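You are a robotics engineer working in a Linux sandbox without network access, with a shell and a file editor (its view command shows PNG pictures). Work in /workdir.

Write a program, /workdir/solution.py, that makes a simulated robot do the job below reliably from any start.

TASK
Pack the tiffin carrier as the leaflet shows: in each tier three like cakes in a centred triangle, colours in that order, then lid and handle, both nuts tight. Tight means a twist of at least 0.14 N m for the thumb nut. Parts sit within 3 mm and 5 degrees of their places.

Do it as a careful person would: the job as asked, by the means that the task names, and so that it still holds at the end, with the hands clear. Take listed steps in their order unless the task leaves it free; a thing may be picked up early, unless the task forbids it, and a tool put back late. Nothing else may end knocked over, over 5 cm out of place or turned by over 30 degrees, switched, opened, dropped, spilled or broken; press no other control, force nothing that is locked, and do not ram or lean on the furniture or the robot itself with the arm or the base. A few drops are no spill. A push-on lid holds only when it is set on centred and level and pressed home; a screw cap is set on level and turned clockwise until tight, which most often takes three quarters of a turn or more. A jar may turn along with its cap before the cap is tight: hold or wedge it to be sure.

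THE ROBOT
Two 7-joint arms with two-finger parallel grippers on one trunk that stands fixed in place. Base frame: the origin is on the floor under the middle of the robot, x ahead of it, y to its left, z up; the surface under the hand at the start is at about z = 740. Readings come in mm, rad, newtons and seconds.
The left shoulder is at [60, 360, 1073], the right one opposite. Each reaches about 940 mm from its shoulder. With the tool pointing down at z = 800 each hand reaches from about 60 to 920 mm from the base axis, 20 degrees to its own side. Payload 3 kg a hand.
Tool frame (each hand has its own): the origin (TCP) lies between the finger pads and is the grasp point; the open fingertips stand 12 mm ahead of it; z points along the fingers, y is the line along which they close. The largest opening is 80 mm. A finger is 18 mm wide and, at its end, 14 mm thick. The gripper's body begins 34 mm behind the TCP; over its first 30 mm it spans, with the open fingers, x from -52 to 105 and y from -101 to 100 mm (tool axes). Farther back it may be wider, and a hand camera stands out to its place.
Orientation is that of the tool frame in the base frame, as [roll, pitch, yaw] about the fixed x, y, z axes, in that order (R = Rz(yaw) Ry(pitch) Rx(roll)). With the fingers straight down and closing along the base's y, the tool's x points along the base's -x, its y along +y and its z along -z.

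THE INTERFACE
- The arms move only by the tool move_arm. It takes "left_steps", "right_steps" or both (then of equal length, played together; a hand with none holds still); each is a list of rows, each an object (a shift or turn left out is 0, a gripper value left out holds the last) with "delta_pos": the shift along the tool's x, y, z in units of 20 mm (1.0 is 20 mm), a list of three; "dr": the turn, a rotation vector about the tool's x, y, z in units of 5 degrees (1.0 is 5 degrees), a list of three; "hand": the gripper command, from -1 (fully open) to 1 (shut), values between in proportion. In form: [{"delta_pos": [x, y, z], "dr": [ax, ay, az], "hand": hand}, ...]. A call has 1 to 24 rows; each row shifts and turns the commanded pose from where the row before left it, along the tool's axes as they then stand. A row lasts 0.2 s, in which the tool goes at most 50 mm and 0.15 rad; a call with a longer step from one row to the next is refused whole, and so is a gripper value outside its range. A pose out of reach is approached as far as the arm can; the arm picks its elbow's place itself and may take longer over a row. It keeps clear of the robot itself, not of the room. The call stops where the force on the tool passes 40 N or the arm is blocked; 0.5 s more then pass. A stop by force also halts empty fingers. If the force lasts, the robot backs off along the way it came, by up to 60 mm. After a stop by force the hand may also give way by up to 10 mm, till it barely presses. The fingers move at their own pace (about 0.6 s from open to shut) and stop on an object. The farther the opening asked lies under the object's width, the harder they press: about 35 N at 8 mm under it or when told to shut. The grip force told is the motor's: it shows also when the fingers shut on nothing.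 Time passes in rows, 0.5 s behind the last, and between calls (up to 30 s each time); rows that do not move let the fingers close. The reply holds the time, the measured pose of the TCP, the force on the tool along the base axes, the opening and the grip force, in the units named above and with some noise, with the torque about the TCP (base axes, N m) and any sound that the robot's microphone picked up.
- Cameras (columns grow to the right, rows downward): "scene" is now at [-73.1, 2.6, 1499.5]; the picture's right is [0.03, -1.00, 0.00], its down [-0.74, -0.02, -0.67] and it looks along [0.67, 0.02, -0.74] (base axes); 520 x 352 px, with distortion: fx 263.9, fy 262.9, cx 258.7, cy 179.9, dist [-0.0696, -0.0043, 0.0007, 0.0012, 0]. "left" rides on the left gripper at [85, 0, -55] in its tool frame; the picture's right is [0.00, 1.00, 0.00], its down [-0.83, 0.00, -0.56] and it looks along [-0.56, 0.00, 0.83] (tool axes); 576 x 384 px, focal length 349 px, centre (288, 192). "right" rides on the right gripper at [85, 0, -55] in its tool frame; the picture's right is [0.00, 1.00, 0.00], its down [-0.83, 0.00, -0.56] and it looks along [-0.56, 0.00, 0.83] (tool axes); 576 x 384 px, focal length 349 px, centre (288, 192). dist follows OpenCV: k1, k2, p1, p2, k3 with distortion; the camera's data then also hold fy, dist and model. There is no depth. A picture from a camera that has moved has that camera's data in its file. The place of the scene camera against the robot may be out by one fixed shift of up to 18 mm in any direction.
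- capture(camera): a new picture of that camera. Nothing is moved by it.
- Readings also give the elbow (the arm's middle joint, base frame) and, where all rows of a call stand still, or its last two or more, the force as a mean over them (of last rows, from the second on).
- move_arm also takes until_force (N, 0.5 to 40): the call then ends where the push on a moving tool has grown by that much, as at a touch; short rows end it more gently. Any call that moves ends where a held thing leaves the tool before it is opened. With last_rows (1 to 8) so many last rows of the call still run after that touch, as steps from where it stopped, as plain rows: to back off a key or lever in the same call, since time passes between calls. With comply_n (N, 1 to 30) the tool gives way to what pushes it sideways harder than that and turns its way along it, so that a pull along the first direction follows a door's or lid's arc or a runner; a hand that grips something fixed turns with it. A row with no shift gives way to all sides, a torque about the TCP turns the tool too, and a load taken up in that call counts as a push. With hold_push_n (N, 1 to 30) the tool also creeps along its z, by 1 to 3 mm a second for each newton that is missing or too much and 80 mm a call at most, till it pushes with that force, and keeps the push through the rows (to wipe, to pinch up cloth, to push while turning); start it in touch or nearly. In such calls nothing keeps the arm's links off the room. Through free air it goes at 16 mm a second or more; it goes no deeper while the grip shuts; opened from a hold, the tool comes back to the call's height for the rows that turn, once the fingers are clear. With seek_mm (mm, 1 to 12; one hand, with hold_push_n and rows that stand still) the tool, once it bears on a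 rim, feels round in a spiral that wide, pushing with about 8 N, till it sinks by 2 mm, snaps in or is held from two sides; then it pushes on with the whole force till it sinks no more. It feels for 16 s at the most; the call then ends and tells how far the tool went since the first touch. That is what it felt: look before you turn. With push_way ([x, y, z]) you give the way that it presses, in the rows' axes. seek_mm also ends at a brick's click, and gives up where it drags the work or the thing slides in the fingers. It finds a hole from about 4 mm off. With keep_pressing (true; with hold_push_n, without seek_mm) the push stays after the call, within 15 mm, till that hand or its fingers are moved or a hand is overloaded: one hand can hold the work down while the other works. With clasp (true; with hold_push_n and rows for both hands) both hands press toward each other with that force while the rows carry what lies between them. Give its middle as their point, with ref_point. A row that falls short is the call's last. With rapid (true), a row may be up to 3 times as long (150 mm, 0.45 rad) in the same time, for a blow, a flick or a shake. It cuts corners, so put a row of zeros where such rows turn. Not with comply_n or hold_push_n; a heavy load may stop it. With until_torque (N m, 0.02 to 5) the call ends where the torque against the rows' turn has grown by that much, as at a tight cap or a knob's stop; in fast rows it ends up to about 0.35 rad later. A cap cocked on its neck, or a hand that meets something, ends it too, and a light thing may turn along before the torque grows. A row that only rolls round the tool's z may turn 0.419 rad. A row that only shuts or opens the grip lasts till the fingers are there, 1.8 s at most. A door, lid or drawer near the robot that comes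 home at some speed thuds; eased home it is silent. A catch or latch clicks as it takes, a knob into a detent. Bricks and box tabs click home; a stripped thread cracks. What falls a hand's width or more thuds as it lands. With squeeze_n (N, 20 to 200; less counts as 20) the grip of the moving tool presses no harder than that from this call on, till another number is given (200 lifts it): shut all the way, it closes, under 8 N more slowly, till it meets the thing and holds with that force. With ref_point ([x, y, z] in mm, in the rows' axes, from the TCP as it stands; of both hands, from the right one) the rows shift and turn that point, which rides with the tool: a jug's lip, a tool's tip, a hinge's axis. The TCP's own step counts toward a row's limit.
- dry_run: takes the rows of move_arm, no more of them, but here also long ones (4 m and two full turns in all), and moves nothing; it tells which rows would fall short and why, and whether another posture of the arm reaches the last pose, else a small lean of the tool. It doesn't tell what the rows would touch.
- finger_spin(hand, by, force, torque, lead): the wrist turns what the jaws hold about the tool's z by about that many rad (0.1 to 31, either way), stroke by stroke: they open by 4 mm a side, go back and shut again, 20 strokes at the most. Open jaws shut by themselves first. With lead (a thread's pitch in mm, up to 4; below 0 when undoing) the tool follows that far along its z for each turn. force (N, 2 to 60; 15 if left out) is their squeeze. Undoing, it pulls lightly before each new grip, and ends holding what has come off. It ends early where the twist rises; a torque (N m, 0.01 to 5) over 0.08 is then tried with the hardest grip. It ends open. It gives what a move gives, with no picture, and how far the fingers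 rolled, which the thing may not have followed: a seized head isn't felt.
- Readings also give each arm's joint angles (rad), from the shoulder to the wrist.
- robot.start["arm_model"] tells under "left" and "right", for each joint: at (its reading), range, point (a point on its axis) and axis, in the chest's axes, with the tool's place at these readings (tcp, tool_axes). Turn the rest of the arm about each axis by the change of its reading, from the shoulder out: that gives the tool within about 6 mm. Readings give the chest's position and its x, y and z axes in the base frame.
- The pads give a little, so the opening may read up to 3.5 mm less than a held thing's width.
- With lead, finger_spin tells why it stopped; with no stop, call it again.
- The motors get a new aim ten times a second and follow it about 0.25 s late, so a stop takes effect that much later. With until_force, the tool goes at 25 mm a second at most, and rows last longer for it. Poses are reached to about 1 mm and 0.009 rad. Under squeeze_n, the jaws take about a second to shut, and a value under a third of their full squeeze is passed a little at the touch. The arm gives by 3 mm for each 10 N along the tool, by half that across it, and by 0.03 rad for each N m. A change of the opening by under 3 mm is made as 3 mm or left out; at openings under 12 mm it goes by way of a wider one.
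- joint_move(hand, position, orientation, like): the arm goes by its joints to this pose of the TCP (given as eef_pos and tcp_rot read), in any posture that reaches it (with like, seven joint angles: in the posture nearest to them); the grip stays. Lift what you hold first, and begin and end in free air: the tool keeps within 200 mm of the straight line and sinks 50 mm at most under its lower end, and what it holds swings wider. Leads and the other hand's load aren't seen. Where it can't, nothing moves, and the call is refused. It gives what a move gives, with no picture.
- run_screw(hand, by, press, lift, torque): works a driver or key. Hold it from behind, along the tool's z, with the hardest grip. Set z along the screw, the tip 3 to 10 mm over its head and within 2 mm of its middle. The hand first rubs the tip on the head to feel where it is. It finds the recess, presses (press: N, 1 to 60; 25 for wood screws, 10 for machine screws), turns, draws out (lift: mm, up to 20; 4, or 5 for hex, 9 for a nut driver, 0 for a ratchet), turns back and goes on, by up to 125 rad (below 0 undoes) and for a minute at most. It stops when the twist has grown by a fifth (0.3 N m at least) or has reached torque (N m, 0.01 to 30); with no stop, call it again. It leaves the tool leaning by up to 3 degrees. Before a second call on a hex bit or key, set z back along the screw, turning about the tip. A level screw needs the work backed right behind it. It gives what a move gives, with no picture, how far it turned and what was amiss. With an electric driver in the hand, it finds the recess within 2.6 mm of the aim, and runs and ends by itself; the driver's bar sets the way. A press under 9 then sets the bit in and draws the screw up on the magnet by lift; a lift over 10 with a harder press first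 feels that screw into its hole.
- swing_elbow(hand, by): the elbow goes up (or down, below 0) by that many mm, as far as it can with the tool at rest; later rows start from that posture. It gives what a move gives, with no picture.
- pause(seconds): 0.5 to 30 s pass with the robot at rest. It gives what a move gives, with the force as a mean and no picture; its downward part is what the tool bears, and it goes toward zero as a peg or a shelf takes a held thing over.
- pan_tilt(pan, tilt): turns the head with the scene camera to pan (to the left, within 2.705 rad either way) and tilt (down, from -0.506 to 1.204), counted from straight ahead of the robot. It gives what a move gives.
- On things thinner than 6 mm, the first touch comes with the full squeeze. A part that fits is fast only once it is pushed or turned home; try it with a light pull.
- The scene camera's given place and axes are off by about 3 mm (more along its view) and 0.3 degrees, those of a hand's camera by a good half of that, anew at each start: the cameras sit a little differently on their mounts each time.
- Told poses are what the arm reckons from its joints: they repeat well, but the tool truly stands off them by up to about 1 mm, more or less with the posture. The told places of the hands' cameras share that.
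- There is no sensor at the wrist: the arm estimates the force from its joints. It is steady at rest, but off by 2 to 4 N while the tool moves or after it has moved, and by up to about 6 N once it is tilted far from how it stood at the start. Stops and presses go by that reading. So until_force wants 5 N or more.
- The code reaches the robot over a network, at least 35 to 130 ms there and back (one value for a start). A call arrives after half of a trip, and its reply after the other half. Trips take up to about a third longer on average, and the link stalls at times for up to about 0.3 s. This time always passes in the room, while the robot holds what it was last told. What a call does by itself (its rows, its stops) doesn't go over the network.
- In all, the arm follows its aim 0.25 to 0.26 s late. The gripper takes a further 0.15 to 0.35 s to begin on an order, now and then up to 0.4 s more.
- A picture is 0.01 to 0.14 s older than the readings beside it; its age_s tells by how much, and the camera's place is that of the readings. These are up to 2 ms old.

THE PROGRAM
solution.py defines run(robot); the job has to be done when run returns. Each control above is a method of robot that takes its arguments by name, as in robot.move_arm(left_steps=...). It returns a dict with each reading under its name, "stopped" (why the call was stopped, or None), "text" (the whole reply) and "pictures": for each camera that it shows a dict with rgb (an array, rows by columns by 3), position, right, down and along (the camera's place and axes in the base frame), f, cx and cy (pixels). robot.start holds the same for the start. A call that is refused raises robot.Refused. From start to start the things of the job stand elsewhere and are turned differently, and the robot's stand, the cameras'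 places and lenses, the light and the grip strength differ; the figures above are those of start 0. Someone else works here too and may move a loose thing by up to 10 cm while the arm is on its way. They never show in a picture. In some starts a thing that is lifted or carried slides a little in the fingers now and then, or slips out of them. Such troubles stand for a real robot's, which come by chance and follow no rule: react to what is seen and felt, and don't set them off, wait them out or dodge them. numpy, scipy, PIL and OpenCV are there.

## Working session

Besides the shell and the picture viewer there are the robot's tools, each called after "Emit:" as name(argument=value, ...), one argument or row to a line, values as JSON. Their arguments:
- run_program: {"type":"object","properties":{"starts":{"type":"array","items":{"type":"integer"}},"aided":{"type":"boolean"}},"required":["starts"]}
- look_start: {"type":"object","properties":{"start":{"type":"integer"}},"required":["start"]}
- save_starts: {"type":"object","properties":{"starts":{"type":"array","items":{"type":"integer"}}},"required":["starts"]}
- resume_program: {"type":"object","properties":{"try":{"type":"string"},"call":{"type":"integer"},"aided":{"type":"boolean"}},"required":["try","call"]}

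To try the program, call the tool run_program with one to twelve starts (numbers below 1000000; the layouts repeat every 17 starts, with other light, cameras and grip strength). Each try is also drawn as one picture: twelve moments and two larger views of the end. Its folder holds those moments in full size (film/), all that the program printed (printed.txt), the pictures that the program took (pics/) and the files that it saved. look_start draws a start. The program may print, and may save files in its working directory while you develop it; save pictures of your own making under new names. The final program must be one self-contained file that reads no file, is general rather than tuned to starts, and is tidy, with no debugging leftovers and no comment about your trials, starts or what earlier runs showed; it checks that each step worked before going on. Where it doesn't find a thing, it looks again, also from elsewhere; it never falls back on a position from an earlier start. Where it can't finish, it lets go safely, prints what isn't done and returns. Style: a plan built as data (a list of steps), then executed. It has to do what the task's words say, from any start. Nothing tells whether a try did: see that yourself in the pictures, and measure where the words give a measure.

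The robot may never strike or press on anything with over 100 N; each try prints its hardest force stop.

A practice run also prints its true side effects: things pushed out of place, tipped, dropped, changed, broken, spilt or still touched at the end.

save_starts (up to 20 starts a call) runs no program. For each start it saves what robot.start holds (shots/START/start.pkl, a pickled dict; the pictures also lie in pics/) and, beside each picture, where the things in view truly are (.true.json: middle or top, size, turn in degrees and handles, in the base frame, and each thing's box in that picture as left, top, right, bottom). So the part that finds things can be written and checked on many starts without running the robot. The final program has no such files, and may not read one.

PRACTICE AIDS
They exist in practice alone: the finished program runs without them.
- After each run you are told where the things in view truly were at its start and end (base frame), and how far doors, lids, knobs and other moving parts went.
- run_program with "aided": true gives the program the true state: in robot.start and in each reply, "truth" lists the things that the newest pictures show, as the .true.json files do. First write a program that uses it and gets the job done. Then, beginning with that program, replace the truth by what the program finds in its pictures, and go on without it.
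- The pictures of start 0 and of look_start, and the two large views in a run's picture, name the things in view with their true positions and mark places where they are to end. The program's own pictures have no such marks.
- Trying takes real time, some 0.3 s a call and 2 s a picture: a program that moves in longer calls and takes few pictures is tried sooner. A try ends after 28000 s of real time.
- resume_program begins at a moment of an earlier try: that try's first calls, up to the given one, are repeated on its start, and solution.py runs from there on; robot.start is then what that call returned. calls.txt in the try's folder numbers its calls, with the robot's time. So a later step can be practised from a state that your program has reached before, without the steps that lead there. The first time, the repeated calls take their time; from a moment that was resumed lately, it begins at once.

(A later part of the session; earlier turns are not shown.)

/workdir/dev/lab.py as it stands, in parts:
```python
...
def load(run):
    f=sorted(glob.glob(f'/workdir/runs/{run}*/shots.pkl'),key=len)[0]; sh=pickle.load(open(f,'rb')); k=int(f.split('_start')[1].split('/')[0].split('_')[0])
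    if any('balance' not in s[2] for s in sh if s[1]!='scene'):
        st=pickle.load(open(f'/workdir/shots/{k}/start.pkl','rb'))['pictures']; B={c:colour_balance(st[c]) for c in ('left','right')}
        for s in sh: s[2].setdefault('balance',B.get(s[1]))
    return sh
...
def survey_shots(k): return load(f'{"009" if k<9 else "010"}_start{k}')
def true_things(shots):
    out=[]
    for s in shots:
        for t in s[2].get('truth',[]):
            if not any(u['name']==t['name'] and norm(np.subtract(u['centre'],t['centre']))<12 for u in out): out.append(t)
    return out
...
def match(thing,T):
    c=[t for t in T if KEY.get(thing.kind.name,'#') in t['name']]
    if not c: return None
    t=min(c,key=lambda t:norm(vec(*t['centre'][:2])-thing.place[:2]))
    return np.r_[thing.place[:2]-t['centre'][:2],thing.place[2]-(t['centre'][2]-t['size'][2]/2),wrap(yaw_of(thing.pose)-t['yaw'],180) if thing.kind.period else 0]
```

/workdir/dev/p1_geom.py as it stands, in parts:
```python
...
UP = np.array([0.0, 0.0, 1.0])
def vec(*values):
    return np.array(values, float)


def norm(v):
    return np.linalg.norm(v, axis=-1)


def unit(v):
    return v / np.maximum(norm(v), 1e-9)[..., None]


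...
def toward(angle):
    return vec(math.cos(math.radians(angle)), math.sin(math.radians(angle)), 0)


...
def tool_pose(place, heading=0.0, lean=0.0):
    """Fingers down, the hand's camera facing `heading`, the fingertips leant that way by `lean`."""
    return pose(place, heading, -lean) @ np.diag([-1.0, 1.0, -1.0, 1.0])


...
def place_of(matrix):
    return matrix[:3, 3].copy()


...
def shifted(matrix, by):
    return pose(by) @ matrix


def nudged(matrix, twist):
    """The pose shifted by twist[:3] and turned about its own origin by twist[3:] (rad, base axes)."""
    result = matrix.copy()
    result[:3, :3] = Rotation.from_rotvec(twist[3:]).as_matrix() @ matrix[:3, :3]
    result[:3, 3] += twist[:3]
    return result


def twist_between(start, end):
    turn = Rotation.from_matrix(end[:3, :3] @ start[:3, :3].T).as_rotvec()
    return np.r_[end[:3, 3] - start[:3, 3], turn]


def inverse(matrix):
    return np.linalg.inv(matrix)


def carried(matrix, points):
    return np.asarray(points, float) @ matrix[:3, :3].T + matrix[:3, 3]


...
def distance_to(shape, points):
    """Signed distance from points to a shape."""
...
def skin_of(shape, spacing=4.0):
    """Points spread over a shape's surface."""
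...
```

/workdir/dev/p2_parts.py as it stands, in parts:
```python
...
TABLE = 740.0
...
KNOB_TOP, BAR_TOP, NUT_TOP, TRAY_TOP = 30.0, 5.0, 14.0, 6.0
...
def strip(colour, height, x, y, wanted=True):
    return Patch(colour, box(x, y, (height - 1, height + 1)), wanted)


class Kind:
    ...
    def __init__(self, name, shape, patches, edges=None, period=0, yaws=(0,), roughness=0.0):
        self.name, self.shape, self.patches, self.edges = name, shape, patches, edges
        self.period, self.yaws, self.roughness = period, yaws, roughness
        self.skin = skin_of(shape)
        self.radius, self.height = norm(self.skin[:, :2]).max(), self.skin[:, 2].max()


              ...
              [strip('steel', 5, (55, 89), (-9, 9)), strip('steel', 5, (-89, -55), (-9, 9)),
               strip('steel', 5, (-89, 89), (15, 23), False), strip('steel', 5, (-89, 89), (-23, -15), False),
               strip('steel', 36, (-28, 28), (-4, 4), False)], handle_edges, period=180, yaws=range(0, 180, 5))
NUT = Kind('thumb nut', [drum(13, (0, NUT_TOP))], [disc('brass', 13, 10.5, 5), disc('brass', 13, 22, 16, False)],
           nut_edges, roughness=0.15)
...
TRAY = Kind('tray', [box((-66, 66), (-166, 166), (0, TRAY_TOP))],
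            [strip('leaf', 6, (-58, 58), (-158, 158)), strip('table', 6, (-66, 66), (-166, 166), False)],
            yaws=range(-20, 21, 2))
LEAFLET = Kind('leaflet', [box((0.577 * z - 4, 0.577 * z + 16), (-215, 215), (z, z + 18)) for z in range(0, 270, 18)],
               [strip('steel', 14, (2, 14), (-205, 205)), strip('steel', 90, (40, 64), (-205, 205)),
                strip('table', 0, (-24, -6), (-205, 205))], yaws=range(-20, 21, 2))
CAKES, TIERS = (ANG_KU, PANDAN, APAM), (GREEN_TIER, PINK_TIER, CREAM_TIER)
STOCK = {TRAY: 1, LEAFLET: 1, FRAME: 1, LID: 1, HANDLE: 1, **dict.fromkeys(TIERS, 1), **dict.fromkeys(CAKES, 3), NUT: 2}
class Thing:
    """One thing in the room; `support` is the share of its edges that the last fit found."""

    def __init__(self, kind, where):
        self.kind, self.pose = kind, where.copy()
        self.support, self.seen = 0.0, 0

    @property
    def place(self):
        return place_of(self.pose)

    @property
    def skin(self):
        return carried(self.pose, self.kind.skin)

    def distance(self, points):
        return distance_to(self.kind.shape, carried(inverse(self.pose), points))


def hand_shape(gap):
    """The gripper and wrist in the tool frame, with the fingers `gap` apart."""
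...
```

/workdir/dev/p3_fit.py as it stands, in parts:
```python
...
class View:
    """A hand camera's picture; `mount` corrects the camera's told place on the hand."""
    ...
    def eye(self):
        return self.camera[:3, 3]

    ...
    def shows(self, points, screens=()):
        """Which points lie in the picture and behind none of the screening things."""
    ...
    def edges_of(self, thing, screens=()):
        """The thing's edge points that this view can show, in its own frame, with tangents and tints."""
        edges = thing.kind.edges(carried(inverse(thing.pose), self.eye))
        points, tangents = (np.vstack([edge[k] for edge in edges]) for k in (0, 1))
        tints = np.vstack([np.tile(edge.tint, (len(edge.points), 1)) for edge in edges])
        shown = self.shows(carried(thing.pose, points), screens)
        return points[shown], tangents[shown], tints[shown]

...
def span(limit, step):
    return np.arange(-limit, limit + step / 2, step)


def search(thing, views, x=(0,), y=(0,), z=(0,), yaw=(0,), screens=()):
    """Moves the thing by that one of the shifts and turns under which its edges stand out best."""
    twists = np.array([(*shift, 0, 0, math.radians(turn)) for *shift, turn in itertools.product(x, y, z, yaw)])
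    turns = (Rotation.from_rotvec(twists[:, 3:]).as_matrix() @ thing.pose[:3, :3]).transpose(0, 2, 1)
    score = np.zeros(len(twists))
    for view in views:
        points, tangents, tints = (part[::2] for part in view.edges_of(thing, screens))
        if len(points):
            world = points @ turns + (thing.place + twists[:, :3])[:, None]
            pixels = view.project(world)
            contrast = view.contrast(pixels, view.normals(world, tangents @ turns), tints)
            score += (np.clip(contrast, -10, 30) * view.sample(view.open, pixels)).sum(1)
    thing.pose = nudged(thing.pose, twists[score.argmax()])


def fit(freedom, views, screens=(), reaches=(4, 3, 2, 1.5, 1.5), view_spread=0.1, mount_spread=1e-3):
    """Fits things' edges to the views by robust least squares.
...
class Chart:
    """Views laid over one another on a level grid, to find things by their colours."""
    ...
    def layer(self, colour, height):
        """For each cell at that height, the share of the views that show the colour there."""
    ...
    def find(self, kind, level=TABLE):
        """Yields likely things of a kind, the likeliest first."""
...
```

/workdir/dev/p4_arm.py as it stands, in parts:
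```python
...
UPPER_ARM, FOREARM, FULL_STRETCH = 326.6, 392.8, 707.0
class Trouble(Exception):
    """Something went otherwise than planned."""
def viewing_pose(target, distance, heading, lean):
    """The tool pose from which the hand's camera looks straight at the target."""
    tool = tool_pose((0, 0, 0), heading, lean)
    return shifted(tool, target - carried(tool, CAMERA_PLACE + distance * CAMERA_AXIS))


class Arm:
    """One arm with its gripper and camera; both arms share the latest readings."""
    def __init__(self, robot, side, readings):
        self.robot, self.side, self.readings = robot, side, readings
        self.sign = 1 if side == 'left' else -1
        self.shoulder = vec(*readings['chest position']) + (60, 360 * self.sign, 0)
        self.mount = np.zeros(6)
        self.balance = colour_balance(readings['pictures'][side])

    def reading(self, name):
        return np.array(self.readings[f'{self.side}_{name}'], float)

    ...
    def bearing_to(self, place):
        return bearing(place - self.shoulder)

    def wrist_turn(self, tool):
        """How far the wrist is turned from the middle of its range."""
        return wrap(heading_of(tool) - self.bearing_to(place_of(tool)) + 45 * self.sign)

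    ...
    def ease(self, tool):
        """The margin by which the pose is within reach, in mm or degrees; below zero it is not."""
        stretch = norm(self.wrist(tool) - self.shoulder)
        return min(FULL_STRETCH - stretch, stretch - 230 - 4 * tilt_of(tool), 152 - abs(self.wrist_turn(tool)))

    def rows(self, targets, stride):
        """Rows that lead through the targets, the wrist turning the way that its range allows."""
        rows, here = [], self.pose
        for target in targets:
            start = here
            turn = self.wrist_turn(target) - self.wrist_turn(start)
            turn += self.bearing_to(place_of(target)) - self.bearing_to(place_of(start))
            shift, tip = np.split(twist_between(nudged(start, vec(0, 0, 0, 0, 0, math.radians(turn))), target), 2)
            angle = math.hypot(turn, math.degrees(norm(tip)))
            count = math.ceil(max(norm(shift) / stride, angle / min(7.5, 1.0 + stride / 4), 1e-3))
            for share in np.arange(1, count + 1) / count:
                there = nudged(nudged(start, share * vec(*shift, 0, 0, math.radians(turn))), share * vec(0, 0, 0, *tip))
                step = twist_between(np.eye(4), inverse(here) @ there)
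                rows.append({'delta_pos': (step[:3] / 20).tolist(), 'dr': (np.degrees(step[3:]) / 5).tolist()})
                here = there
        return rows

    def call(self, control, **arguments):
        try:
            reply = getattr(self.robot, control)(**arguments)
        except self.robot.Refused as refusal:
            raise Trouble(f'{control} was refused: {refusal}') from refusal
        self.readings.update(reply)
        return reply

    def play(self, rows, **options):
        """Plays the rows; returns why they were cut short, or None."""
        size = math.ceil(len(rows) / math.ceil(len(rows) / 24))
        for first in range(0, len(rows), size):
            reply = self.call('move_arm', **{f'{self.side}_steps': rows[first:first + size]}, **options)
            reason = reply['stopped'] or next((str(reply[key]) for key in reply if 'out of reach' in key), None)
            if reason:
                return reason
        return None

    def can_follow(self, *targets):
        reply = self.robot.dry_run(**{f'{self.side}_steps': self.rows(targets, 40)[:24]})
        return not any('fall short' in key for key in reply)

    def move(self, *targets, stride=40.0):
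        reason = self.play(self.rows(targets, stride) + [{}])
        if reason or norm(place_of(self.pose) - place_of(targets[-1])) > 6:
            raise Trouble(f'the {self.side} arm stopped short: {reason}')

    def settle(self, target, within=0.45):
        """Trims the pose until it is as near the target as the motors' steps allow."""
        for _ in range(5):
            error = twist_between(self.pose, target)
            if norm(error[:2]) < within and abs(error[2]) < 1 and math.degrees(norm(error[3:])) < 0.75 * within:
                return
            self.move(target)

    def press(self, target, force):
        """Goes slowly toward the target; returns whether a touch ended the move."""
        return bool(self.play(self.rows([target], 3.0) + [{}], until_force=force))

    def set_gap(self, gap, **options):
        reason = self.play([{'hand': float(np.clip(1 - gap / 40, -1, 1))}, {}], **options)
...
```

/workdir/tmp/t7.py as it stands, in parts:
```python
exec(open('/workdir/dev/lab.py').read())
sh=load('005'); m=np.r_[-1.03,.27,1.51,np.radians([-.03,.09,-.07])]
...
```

```bash
cd /workdir; python3 - <<'E'
s=open('dev/p2_parts.py').read()
s=s.replace("strip('steel', 5, (-89, 89), (15, 23), False), strip('steel', 5, (-89, 89), (-23, -15), False),","strip('table', 5, (-89, 89), (15, 23)), strip('table', 5, (-89, 89), (-23, -15)),")
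s=s.replace("        self.skin = skin_of(shape)\n","        self.skin = skin_of(shape, 4.0 if edges else 8.0)\n")
open('dev/p2_parts.py','w').write(s)

s=open('dev/p3_fit.py').read()
a=s.index('def search('); b=s.index("    turns = (Rotation")
s=s[:a]+'''def search(thing, views, screens=(), side=0.0, height=0.0, yaw=0.0):
    """Moves the thing, within these limits, to where its edges stand out best."""
    step = max(side / 10, 1.5 * min(norm(thing.place - view.eye) / view.focus for view in views))
    ranges = span(side, step), span(side, step), span(height, 2 * step), span(math.radians(yaw), step / thing.kind.radius)
    twists = np.array([(*shift, 0, 0, turn) for *shift, turn in itertools.product(*ranges)])
'''+s[b:]
s=s.replace("    return np.arange(-limit, limit + step / 2, step)","    count = math.ceil(limit / step)\n    return np.arange(-count, count + 1) * step")
open('dev/p3_fit.py','w').write(s)

s=open('dev/p4_arm.py').read()
a=s.index('    def rows('); b=s.index('    def call(')
s=s[:a]+'''    def path(self, start, end, stride):
        """Poses from start to end in a straight line, the wrist turning the way that its range allows."""
        turn = self.wrist_turn(end) - self.wrist_turn(start)
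        turn += self.bearing_to(place_of(end)) - self.bearing_to(place_of(start))
        swing = vec(*(place_of(end) - place_of(start)), 0, 0, math.radians(turn))
        tip = twist_between(nudged(start, swing), end)
        angle = math.degrees(norm(swing[3:]) + norm(tip[3:]))
        count = math.ceil(max(norm(swing[:3]) / stride, angle / min(7.5, 1.0 + stride / 4), 1e-3))
        return [nudged(nudged(start, share * swing), share * tip) for share in np.arange(1, count + 1) / count]

    def rows(self, targets, stride):
        """The rows that lead through the targets, with a row of rest at each."""
        rows, here = [], self.pose
        for target in targets:
            for there in self.path(here, target, stride):
                step = twist_between(np.eye(4), inverse(here) @ there)
                rows.append({'delta_pos': (step[:3] / 20).tolist(), 'dr': (np.degrees(step[3:]) / 5).tolist()})
                here = there
            rows.append({})
        return rows

'''+s[b:]
a=s.index('    def call(')
s=s[:a]+'''    def call(self, control, **arguments):
        try:
            reply = getattr(self.robot, control)(**arguments)
        except self.robot.Refused as refusal:
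            raise Trouble(f'{control} was refused: {refusal}') from refusal
        self.readings.update(reply)
        if self.load:
            self.load.pose = self.pose @ self.hold
        return reply

    def play(self, rows, **options):
        """Plays the rows; returns why they were cut short, or None."""
        size = math.ceil(len(rows) / math.ceil(len(rows) / 24))
        for first in range(0, len(rows), size):
            reply = self.call('move_arm', **{f'{self.side}_steps': rows[first:first + size]}, **options)
            reason = reply['stopped'] or next((str(reply[key]) for key in reply if 'out of reach' in key), None)
            if reason:
                return reason
        return None

    def move(self, *targets, stride=40.0):
        reason = self.play(self.rows(targets, stride))
        if reason or norm(self.place - place_of(targets[-1])) > 6:
            raise Trouble(f'the {self.side} arm stopped short: {reason}')

    def settle(self, target, within=0.5):
        """Trims the pose until it is as near the target as the motors' steps allow."""
        for _ in range(5):
            error = twist_between(self.pose, target)
            if norm(error[:2]) < within and abs(error[2]) < 1 and math.degrees(norm(error[3:])) < 0.75 * within:
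                return
            self.move(target, stride=8)

    def press(self, target, force, stride=3.0):
        """Goes slowly toward the target; returns whether a touch ended the move."""
        return bool(self.play(self.rows([target], stride), until_force=force))

    def set_gap(self, gap):
        reason = self.play([{'hand': float(np.clip(1 - gap / 40, -1, 1))}, {}])
        if reason:
            raise Trouble(f'the {self.side} fingers stopped: {reason}')

    def take_up(self, thing):
        """Notes how the thing now sits in the hand."""
        self.load, self.hold = thing, inverse(self.pose) @ thing.pose

    def look(self):
        picture = self.robot.capture(camera=self.side)['pictures'][self.side]
        return View(picture, self.pose, self.gap, self.mount, self.balance)
'''
s=s.replace("        self.mount = np.zeros(6)\n","        self.mount, self.load, self.hold = np.zeros(6), None, None\n")
s=s.replace('''    @property
    def gap(self):''','''    @property
    def place(self):
        return self.reading('eef_pos')

    @property
    def gap(self):''')
open('dev/p4_arm.py','w').write(s)
s=open('dev/p1_geom.py').read()
s=s.replace('''def nudged(''','''def raised(matrix, by):
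    return shifted(matrix, by * UP)


def nudged(''')
open('dev/p1_geom.py','w').write(s)
E
cat > dev/p5_room.py <<'E'


# ---------------------------------------------------------------- knowing the room

# How far a thing may be off in a fit: sideways, in height, in tilt and in yaw.
STANDING, PERCHED, IN_HAND = (5, 0.5, 0.1, 5), (5, 3, 0.1, 5), (2, 2, 2, 3)
SURVEY = {'left': (450, 170), 'right': (-360, -80)}


def refine(thing, views, screens):
    """Fits a thing that is known to within a few mm; returns whether the views bear it out."""
    views = [view for view in views if view.shows(thing.skin[::20]).mean() > 0.3]
    views = sorted(views, key=lambda view: norm(view.eye - thing.place))[:3]
    if not views:
        return False
    perched = thing.kind in CAKES
    search(thing, views, screens, side=6)
    if thing.kind.period:
        search(thing, views, screens, yaw=90 if len(thing.kind.yaws) == 1 else 4)
    fit({thing: PERCHED if perched else STANDING}, views, screens, view_spread=0.5)
    return thing.support > 0.55


class Room:
    """The things on the table as last seen, and the moves and looks that keep clear of them."""

    def __init__(self, robot):
        readings = dict(robot.start)
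        self.arms = [Arm(robot, side, readings) for side in ('left', 'right')]
        self.things, self.packed, self.table_top = [], [], None

    def one(self, kind):
        return next(thing for thing in self.things if thing.kind is kind)

    def loose(self, kind):
        return [thing for thing in self.things if thing.kind is kind and thing not in self.packed]

    def others(self, *ignored):
        return [thing for thing in self.things if thing not in ignored]

    def cloud(self, *ignored):
        return np.vstack([thing.skin for thing in self.others(*ignored)] + [np.empty((0, 3))])

    def inside_table(self, place):
        """How far the place lies from the table's edge."""
        return cv2.pointPolygonTest(self.table_top, (float(place[0]), float(place[1])), True)

    def ground(self, place):
        """The height of what a small thing at this place rests on."""
        on_tray = self.one(TRAY).distance(vec(place[0], place[1], TABLE + TRAY_TOP - 1)) < 0
        return TABLE + TRAY_TOP * on_tray

    @staticmethod
    def clearance(arm, tool, gap, cloud, enough=25.0):
        """The least distance from the hand and forearm to the points, counted up to `enough`."""
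        near = carried(inverse(tool), cloud[norm(cloud - place_of(tool)) < 280])
        beside = np.abs(near[:, :2]) - enough
        by_fingers = (beside < (11, gap / 2 + 27)).all(1) & (near[:, 2] < 12 + enough)
        by_body = (beside < 110).all(1) & (near[:, 2] < enough - 34)
        least = distance_to(hand_shape(gap), near[by_fingers | by_body]).min(initial=enough)
        wrist, elbow = arm.wrist(tool), arm.elbow(tool)
        tall = cloud[cloud[:, 2] > min(wrist[2], elbow[2]) - 100] - wrist
        along = np.clip(tall @ unit(elbow - wrist), 0, FOREARM)[:, None] * unit(elbow - wrist)
        return min(least, norm(tall - along).min(initial=np.inf) - 65)

    def travel(self, arm, target):
        """Up, across and down to the target, no higher than it takes to clear everything."""
        cloud = self.cloud(arm.load)

        def free(tool):
            if arm.load:
                near = carried(inverse(tool @ arm.hold), cloud)
                near = near[norm(near) < arm.load.kind.radius + 60]
                if distance_to(arm.load.kind.shape, near).min(initial=np.inf) < 12:
                    return False
            return self.clearance(arm, tool, arm.gap, cloud) > 15

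        lowest = max(arm.place[2], target[2, 3])
        for height in np.arange(lowest, max(lowest, 1060) + 1, 15):
            start, end = (raised(tool, height - tool[2, 3]) for tool in (arm.pose, target))
            if all(free(tool) for tool in [end, start, *arm.path(start, end, 25)]):
                break
        corners = [start, end, target]
        if min(arm.ease(tool) for tool in arm.path(start, end, 25)) < min(3, arm.ease(start), arm.ease(end)):
            corners[1:1] = [shifted(tool, -60 * toward(arm.bearing_to(place_of(tool)))) for tool in (start, end)]
        before = [arm.pose] + corners
        arm.move(*[b for a, b in zip(before, corners) if b is target or norm(twist_between(a, b)) > 0.5])

    def park(self, arm):
        rest = tool_pose((450, 520 * arm.sign, 1110))
        if norm(arm.place - place_of(rest)) > 20:
            self.travel(arm, rest)

    def make_way_for(self, arm):
        self.park(next(other for other in self.arms if other is not arm))

    def nearest_arm(self, place):
        return min(self.arms, key=lambda arm: norm(place - arm.shoulder))

    def look_at(self, arm, target, distance, aside=0.0, lean=-10.0):
        """A view of the target from about that distance and direction, counted from the arm's own side."""
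        cloud = self.cloud(arm.load)
        changes = itertools.product((0, 40, 80, 140), span(90, 15), span(40, 8))
        for farther, turn, tip in sorted(changes, key=lambda c: 0.4 * c[0] + 0.5 * abs(c[1]) + abs(c[2])):
            tool = viewing_pose(target, distance + farther, arm.bearing_to(target) + aside + turn, lean + tip)
            if abs(lean + tip) < 36 and arm.ease(tool) > 12 and tool[2, 3] > TABLE + 70:
                if self.clearance(arm, tool, 80, cloud) > 20:
                    self.make_way_for(arm)
                    self.travel(arm, tool)
                    if arm.gap < 70 and not arm.load:
                        arm.set_gap(80)
                    return arm.look()
        raise Trouble(f'the {arm.side} hand has no place to look from')

    def recognise(self, kind, chart, known):
        """Yields the things of a kind that the chart shows apart from the known ones."""
        for thing in itertools.islice(chart.find(kind), STOCK[kind] + 3):
            if not kind.edges:
                yield thing
                continue
            behind_leaflet = thing.place[0] > max((other.place[0] + 60 for other in known if other.kind is LEAFLET), default=np.inf)
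            taken = any(other.distance(thing.place + 8 * UP) < 4 for other in known if other.kind is not TRAY)
            if not behind_leaflet and not taken and self.inside_table(thing.place) > 0:
                if refine(thing, chart.views, [thing, *known]):
                    yield thing

    def survey(self, shift=(0, 0, 0)):
        """Looks over the whole table and notes all the things that are not packed yet."""
        views = []
        for arm in self.arms:
            self.make_way_for(arm)
            arm.set_gap(80)
            outer, inner = SURVEY[arm.side]
            for x, y, lean in ((470, outer, -18), (700, outer, -8), (680, inner, -8), (470, inner, -18)):
                self.travel(arm, tool_pose(vec(x, y, 1105) + shift, 0, lean))
                views.append(arm.look())
        self.read_survey(views)

    def read_survey(self, views):
        chart = Chart(views, (260, -800), (1200, 840))
        bare = cv2.erode(np.uint8(chart.layer('table', TABLE) > 0.5), np.ones((5, 5)))
        contour = max(cv2.findContours(bare, cv2.RETR_EXTERNAL, cv2.CHAIN_APPROX_SIMPLE)[0], key=cv2.contourArea)
        self.table_top = np.float32(chart.low + chart.CELL * cv2.convexHull(contour))
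        self.things = list(self.packed)
        for kind, count in STOCK.items():
            wanted = count - sum(thing.kind is kind for thing in self.packed)
            for thing in itertools.islice(self.recognise(kind, chart, self.things), wanted):
                self.things.append(thing)

    def missing(self):
        return [kind.name for kind, count in STOCK.items() if sum(thing.kind is kind for thing in self.things) < count]

    def locate(self, arm, thing):
        """Finds a loose thing anew, near where it was last seen; returns the view that shows it."""
        close = 190 + 1.2 * thing.kind.radius
        for distance, aside in ((close, 0), (380, 35), (380, -35)):
            view = self.look_at(arm, thing.place + 10 * UP, distance, aside)
            chart = Chart([view], thing.place - 230, thing.place + 230)
            found = list(self.recognise(thing.kind, chart, self.others(thing)))
            if found:
                thing.pose = min(found, key=lambda other: norm(other.place - thing.place)).pose
                return view
        self.things.remove(thing)
        raise Trouble(f'the {thing.kind.name} is not where it was')
E
cat > tmp/t8.py <<'E'
exec(open('/workdir/dev/lab.py').read())
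import time
for k in range(17):
    sh=survey_shots(k); T=true_things(sh); vs=[view(s) for s in sh[:8]]
    t0=time.time(); r=Room.__new__(Room); r.packed=[]; r.read_survey(vs); o=[]
    for kind in list(STOCK)[2:]:
        c=r.loose(kind); e=np.array([match(t,T) for t in c]); 
        if kind is NUT: e=e[norm(e[:,:2])<50]
        o.append('%s %.2f e%.0f%s'%(kind.name[:1]+kind.name.split()[-1][:2],min(t.support for t in c),norm(e[:,:2]).max(),' y%.0f'%abs(e[0,3]) if kind.period else ' z%.0f'%abs(e[:,2]).max() if kind in CAKES else '') if c else 'NONE')
    print(k,'%.0fs'%(time.time()-t0),r.missing(),'|'.join(o).replace('0.','.'),'edge %.0f'%r.table_top[:,0,0].min())
E
python3 tmp/t8.py
```

```text
0 7s [] ffr .92 e3 y0|lli 1.00 e3|hha .95 e2 y0|gti .99 e3 y0|pti .99 e1 y0|cti .98 e2 y0|rca .91 e2 z5|gca .87 e1 z4|yca 1.00 e2 z4|tnu 1.00 e3 edge 396
1 7s ['green cake'] ffr .63 e2 y2|lli 1.00 e3|hha .98 e3 y0|gti .99 e2 y0|pti .99 e4 y0|cti .99 e3 y0|rca 1.00 e5 z3|gca .66 e5 z4|yca 1.00 e4 z3|tnu 1.00 e2 edge 392
2 7s [] ffr .85 e3 y0|lli .98 e1|hha .97 e3 y0|gti .96 e1 y0|pti .98 e4 y0|cti .97 e1 y0|rca .93 e4 z2|gca .99 e4 z1|yca 1.00 e3 z3|tnu 1.00 e3 edge 444
3 7s [] ffr .93 e1 y0|lli .96 e2|hha .98 e2 y0|gti .99 e2 y0|pti .99 e1 y0|cti .73 e1 y80|rca 1.00 e1 z3|gca .70 e3 z3|yca 1.00 e2 z2|tnu 1.00 e2 edge 492
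4 7s [] ffr .93 e1 y1|lli 1.00 e1|hha .99 e2 y1|gti .99 e2 y0|pti .98 e1 y0|cti .99 e2 y0|rca 1.00 e1 z4|gca .94 e3 z1|yca 1.00 e1 z3|tnu 1.00 e2 edge 442
5 7s ['green cake'] ffr .85 e2 y0|lli 1.00 e3|hha .98 e3 y0|gti .98 e3 y0|pti .99 e2 y0|cti .99 e2 y0|rca 1.00 e2 z2|gca .65 e2 z1|yca 1.00 e2 z3|tnu 1.00 e3 edge 394
6 7s [] ffr .72 e4 y0|lli 1.00 e2|hha .99 e2 y0|gti .99 e2 y0|pti .98 e1 y0|cti .99 e3 y0|rca 1.00 e2 z1|gca .58 e2 z2|yca 1.00 e2 z2|tnu 1.00 e3 edge 446
7 7s [] ffr .93 e1 y0|lli 1.00 e2|hha .98 e1 y0|gti 1.00 e1 y0|pti .98 e0 y1|cti 1.00 e3 y0|rca 1.00 e1 z2|gca .60 e1 z3|yca 1.00 e1 z2|tnu 1.00 e3 edge 396
8 7s [] ffr .92 e1 y0|lli 1.00 e0|hha .99 e1 y0|gti .98 e1 y0|pti .98 e2 y0|cti .99 e0 y0|rca 1.00 e2 z6|gca .97 e2 z3|yca .76 e3 z6|tnu 1.00 e1 edge 444
9 7s [] ffr .80 e1 y0|lli .99 e2|hha .97 e0 y0|gti .99 e2 y0|pti .98 e1 y0|cti .99 e1 y0|rca .93 e3 z3|gca .97 e3 z4|yca 1.00 e3 z4|tnu 1.00 e1 edge 442
10 7s [] ffr .92 e1 y0|lli 1.00 e1|hha .80 e2 y0|gti .99 e2 y0|pti .99 e2 y0|cti .99 e1 y0|rca 1.00 e3 z6|gca .66 e2 z5|yca 1.00 e1 z4|tnu 1.00 e2 edge 444
11 7s [] ffr .93 e2 y0|lli 1.00 e3|hha .99 e1 y0|gti .99 e3 y0|pti .99 e2 y1|cti .99 e4 y1|rca 1.00 e3 z4|gca .78 e1 z2|yca .99 e3 z3|tnu 1.00 e3 edge 398
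12 7s ['yellow cake'] ffr .93 e1 y0|lli .97 e1|hha .97 e0 y0|gti .99 e1 y0|pti .99 e2 y0|cti .73 e2 y75|rca .95 e4 z2|gca .98 e2 z1|yca .98 e2 z2|tnu 1.00 e1 edge 494
13 6s [] ffr .92 e2 y0|lli .99 e1|hha .93 e1 y0|gti .89 e1 y0|pti .94 e2 y0|cti .88 e2 y0|rca 1.00 e2 z4|gca .92 e1 z2|yca 1.00 e2 z4|tnu 1.00 e2 edge 446
14 7s [] ffr .87 e2 y0|lli 1.00 e2|hha .97 e2 y0|gti .98 e1 y0|pti .99 e2 y0|cti .99 e2 y0|rca .99 e2 z4|gca .98 e1 z1|yca 1.00 e2 z1|tnu 1.00 e1 edge 396
15 7s [] ffr .90 e0 y0|lli .98 e1|hha .96 e1 y0|gti .99 e1 y0|pti .99 e1 y0|cti .99 e1 y0|rca .98 e1 z3|gca .71 e2 z5|yca 1.00 e1 z3|tnu 1.00 e1 edge 494
16 7s ['frame'] NONE|lli 1.00 e1|hha .98 e0 y1|gti .99 e0 y0|pti .99 e3 y0|cti .99 e1 y0|rca 1.00 e5 z5|gca .70 e4 z4|yca .82 e3 z3|tnu 1.00 e1 edge 342
```

```bash
cd /workdir; python3 - <<'E'
s=open('dev/p5_room.py').read()
a=s.index('    perched = thing.kind in CAKES'); b=s.index('class Room')
s=s[:a]+'''    freedom = {thing: PERCHED if thing.kind in CAKES else STANDING}
    search(thing, views[:1], screens, side=6)
    if thing.kind.period:
        search(thing, views, screens, yaw=90 if len(thing.kind.yaws) == 1 else 4)
        search(thing, views[:1], screens, side=2, yaw=4)
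    fit(freedom, views, screens, view_spread=view_spread)
    return thing.support > (0.3 if thing.kind in CAKES else 0.6)


'''+s[b:]
s=s.replace("def refine(thing, views, screens):","def refine(thing, views, screens):").replace("view_spread=view_spread","view_spread=1.0 if len(views) > 1 else 0.1")
a=s.index('    def ground('); b=s.index('    @staticmethod')
s=s[:a]+s[b:]
s=s.replace("self.inside_table(thing.place) > 0","self.inside_table(thing.place) > -20")
open('dev/p5_room.py','w').write(s)
s=open('dev/p3_fit.py').read()
s=s.replace("points, tangents, tints = (part[::2] for part in view.edges_of(thing, screens))","points, tangents, tints = view.edges_of(thing, screens)")
open('dev/p3_fit.py','w').write(s)
E
python3 tmp/t8.py | cut -c1-150 | awk '{print}' | sed 's/|lli[^|]*//; s/|rca.*//'
```

```text
0 6s [] ffr .93 e3 y0|hha .95 e2 y0|gti .99 e3 y0|pti .99 e1 y0|cti .98 e2 y0
1 6s [] ffr .90 e4 y0|hha .99 e3 y0|gti .99 e3 y0|pti .99 e4 y0|cti .99 e3 y0
2 6s [] ffr .85 e3 y0|hha .97 e3 y0|gti .97 e1 y0|pti .98 e3 y0|cti .98 e1 y0
3 6s [] ffr .92 e1 y0|hha .98 e1 y0|gti .99 e1 y0|pti .99 e1 y0|cti .70 e1 y87
4 6s [] ffr .93 e1 y1|hha .99 e2 y1|gti .99 e1 y0|pti .98 e1 y0|cti .99 e2 y0
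5 6s [] ffr .91 e1 y0|hha .98 e3 y0|gti .98 e3 y0|pti .99 e2 y0|cti .99 e2 y0
6 6s [] ffr .92 e2 y0|hha .99 e2 y0|gti .99 e2 y0|pti .98 e1 y0|cti .99 e3 y0
7 6s [] ffr .93 e1 y0|hha .98 e1 y0|gti 1.00 e1 y0|pti .98 e1 y1|cti .99 e2 y0
8 6s [] ffr .92 e1 y0|hha .99 e1 y0|gti .98 e1 y0|pti .99 e2 y0|cti .99 e0 y0
9 6s [] ffr .79 e3 y1|hha .98 e0 y0|gti .99 e2 y0|pti .99 e2 y0|cti .99 e1 y0
10 6s [] ffr .93 e2 y0|hha 1.00 e1 y0|gti .99 e2 y0|pti .99 e2 y0|cti .99 e1 y0
11 6s [] ffr .93 e3 y0|hha .99 e2 y0|gti .99 e3 y0|pti .99 e2 y1|cti .99 e4 y1
12 6s [] ffr .94 e1 y0|hha .97 e0 y0|gti .99 e1 y0|pti .99 e1 y0|cti .99 e2 y0
13 6s [] ffr .92 e2 y0|hha .93 e1 y0|gti .89 e1 y0|pti .95 e2 y0|cti .89 e2 y0
14 6s [] ffr .86 e2 y0|hha .97 e2 y0|gti .98 e1 y0|pti .99 e2 y0|cti .99 e2 y0
15 6s [] ffr .91 e1 y0|hha .97 e1 y0|gti .98 e0 y0|pti .99 e1 y0|cti .99 e1 y0
16 6s [] ffr .75 e3 y1|hha .98 e0 y1|gti .99 e0 y0|pti .99 e3 y0|cti .99 e1 y0
```

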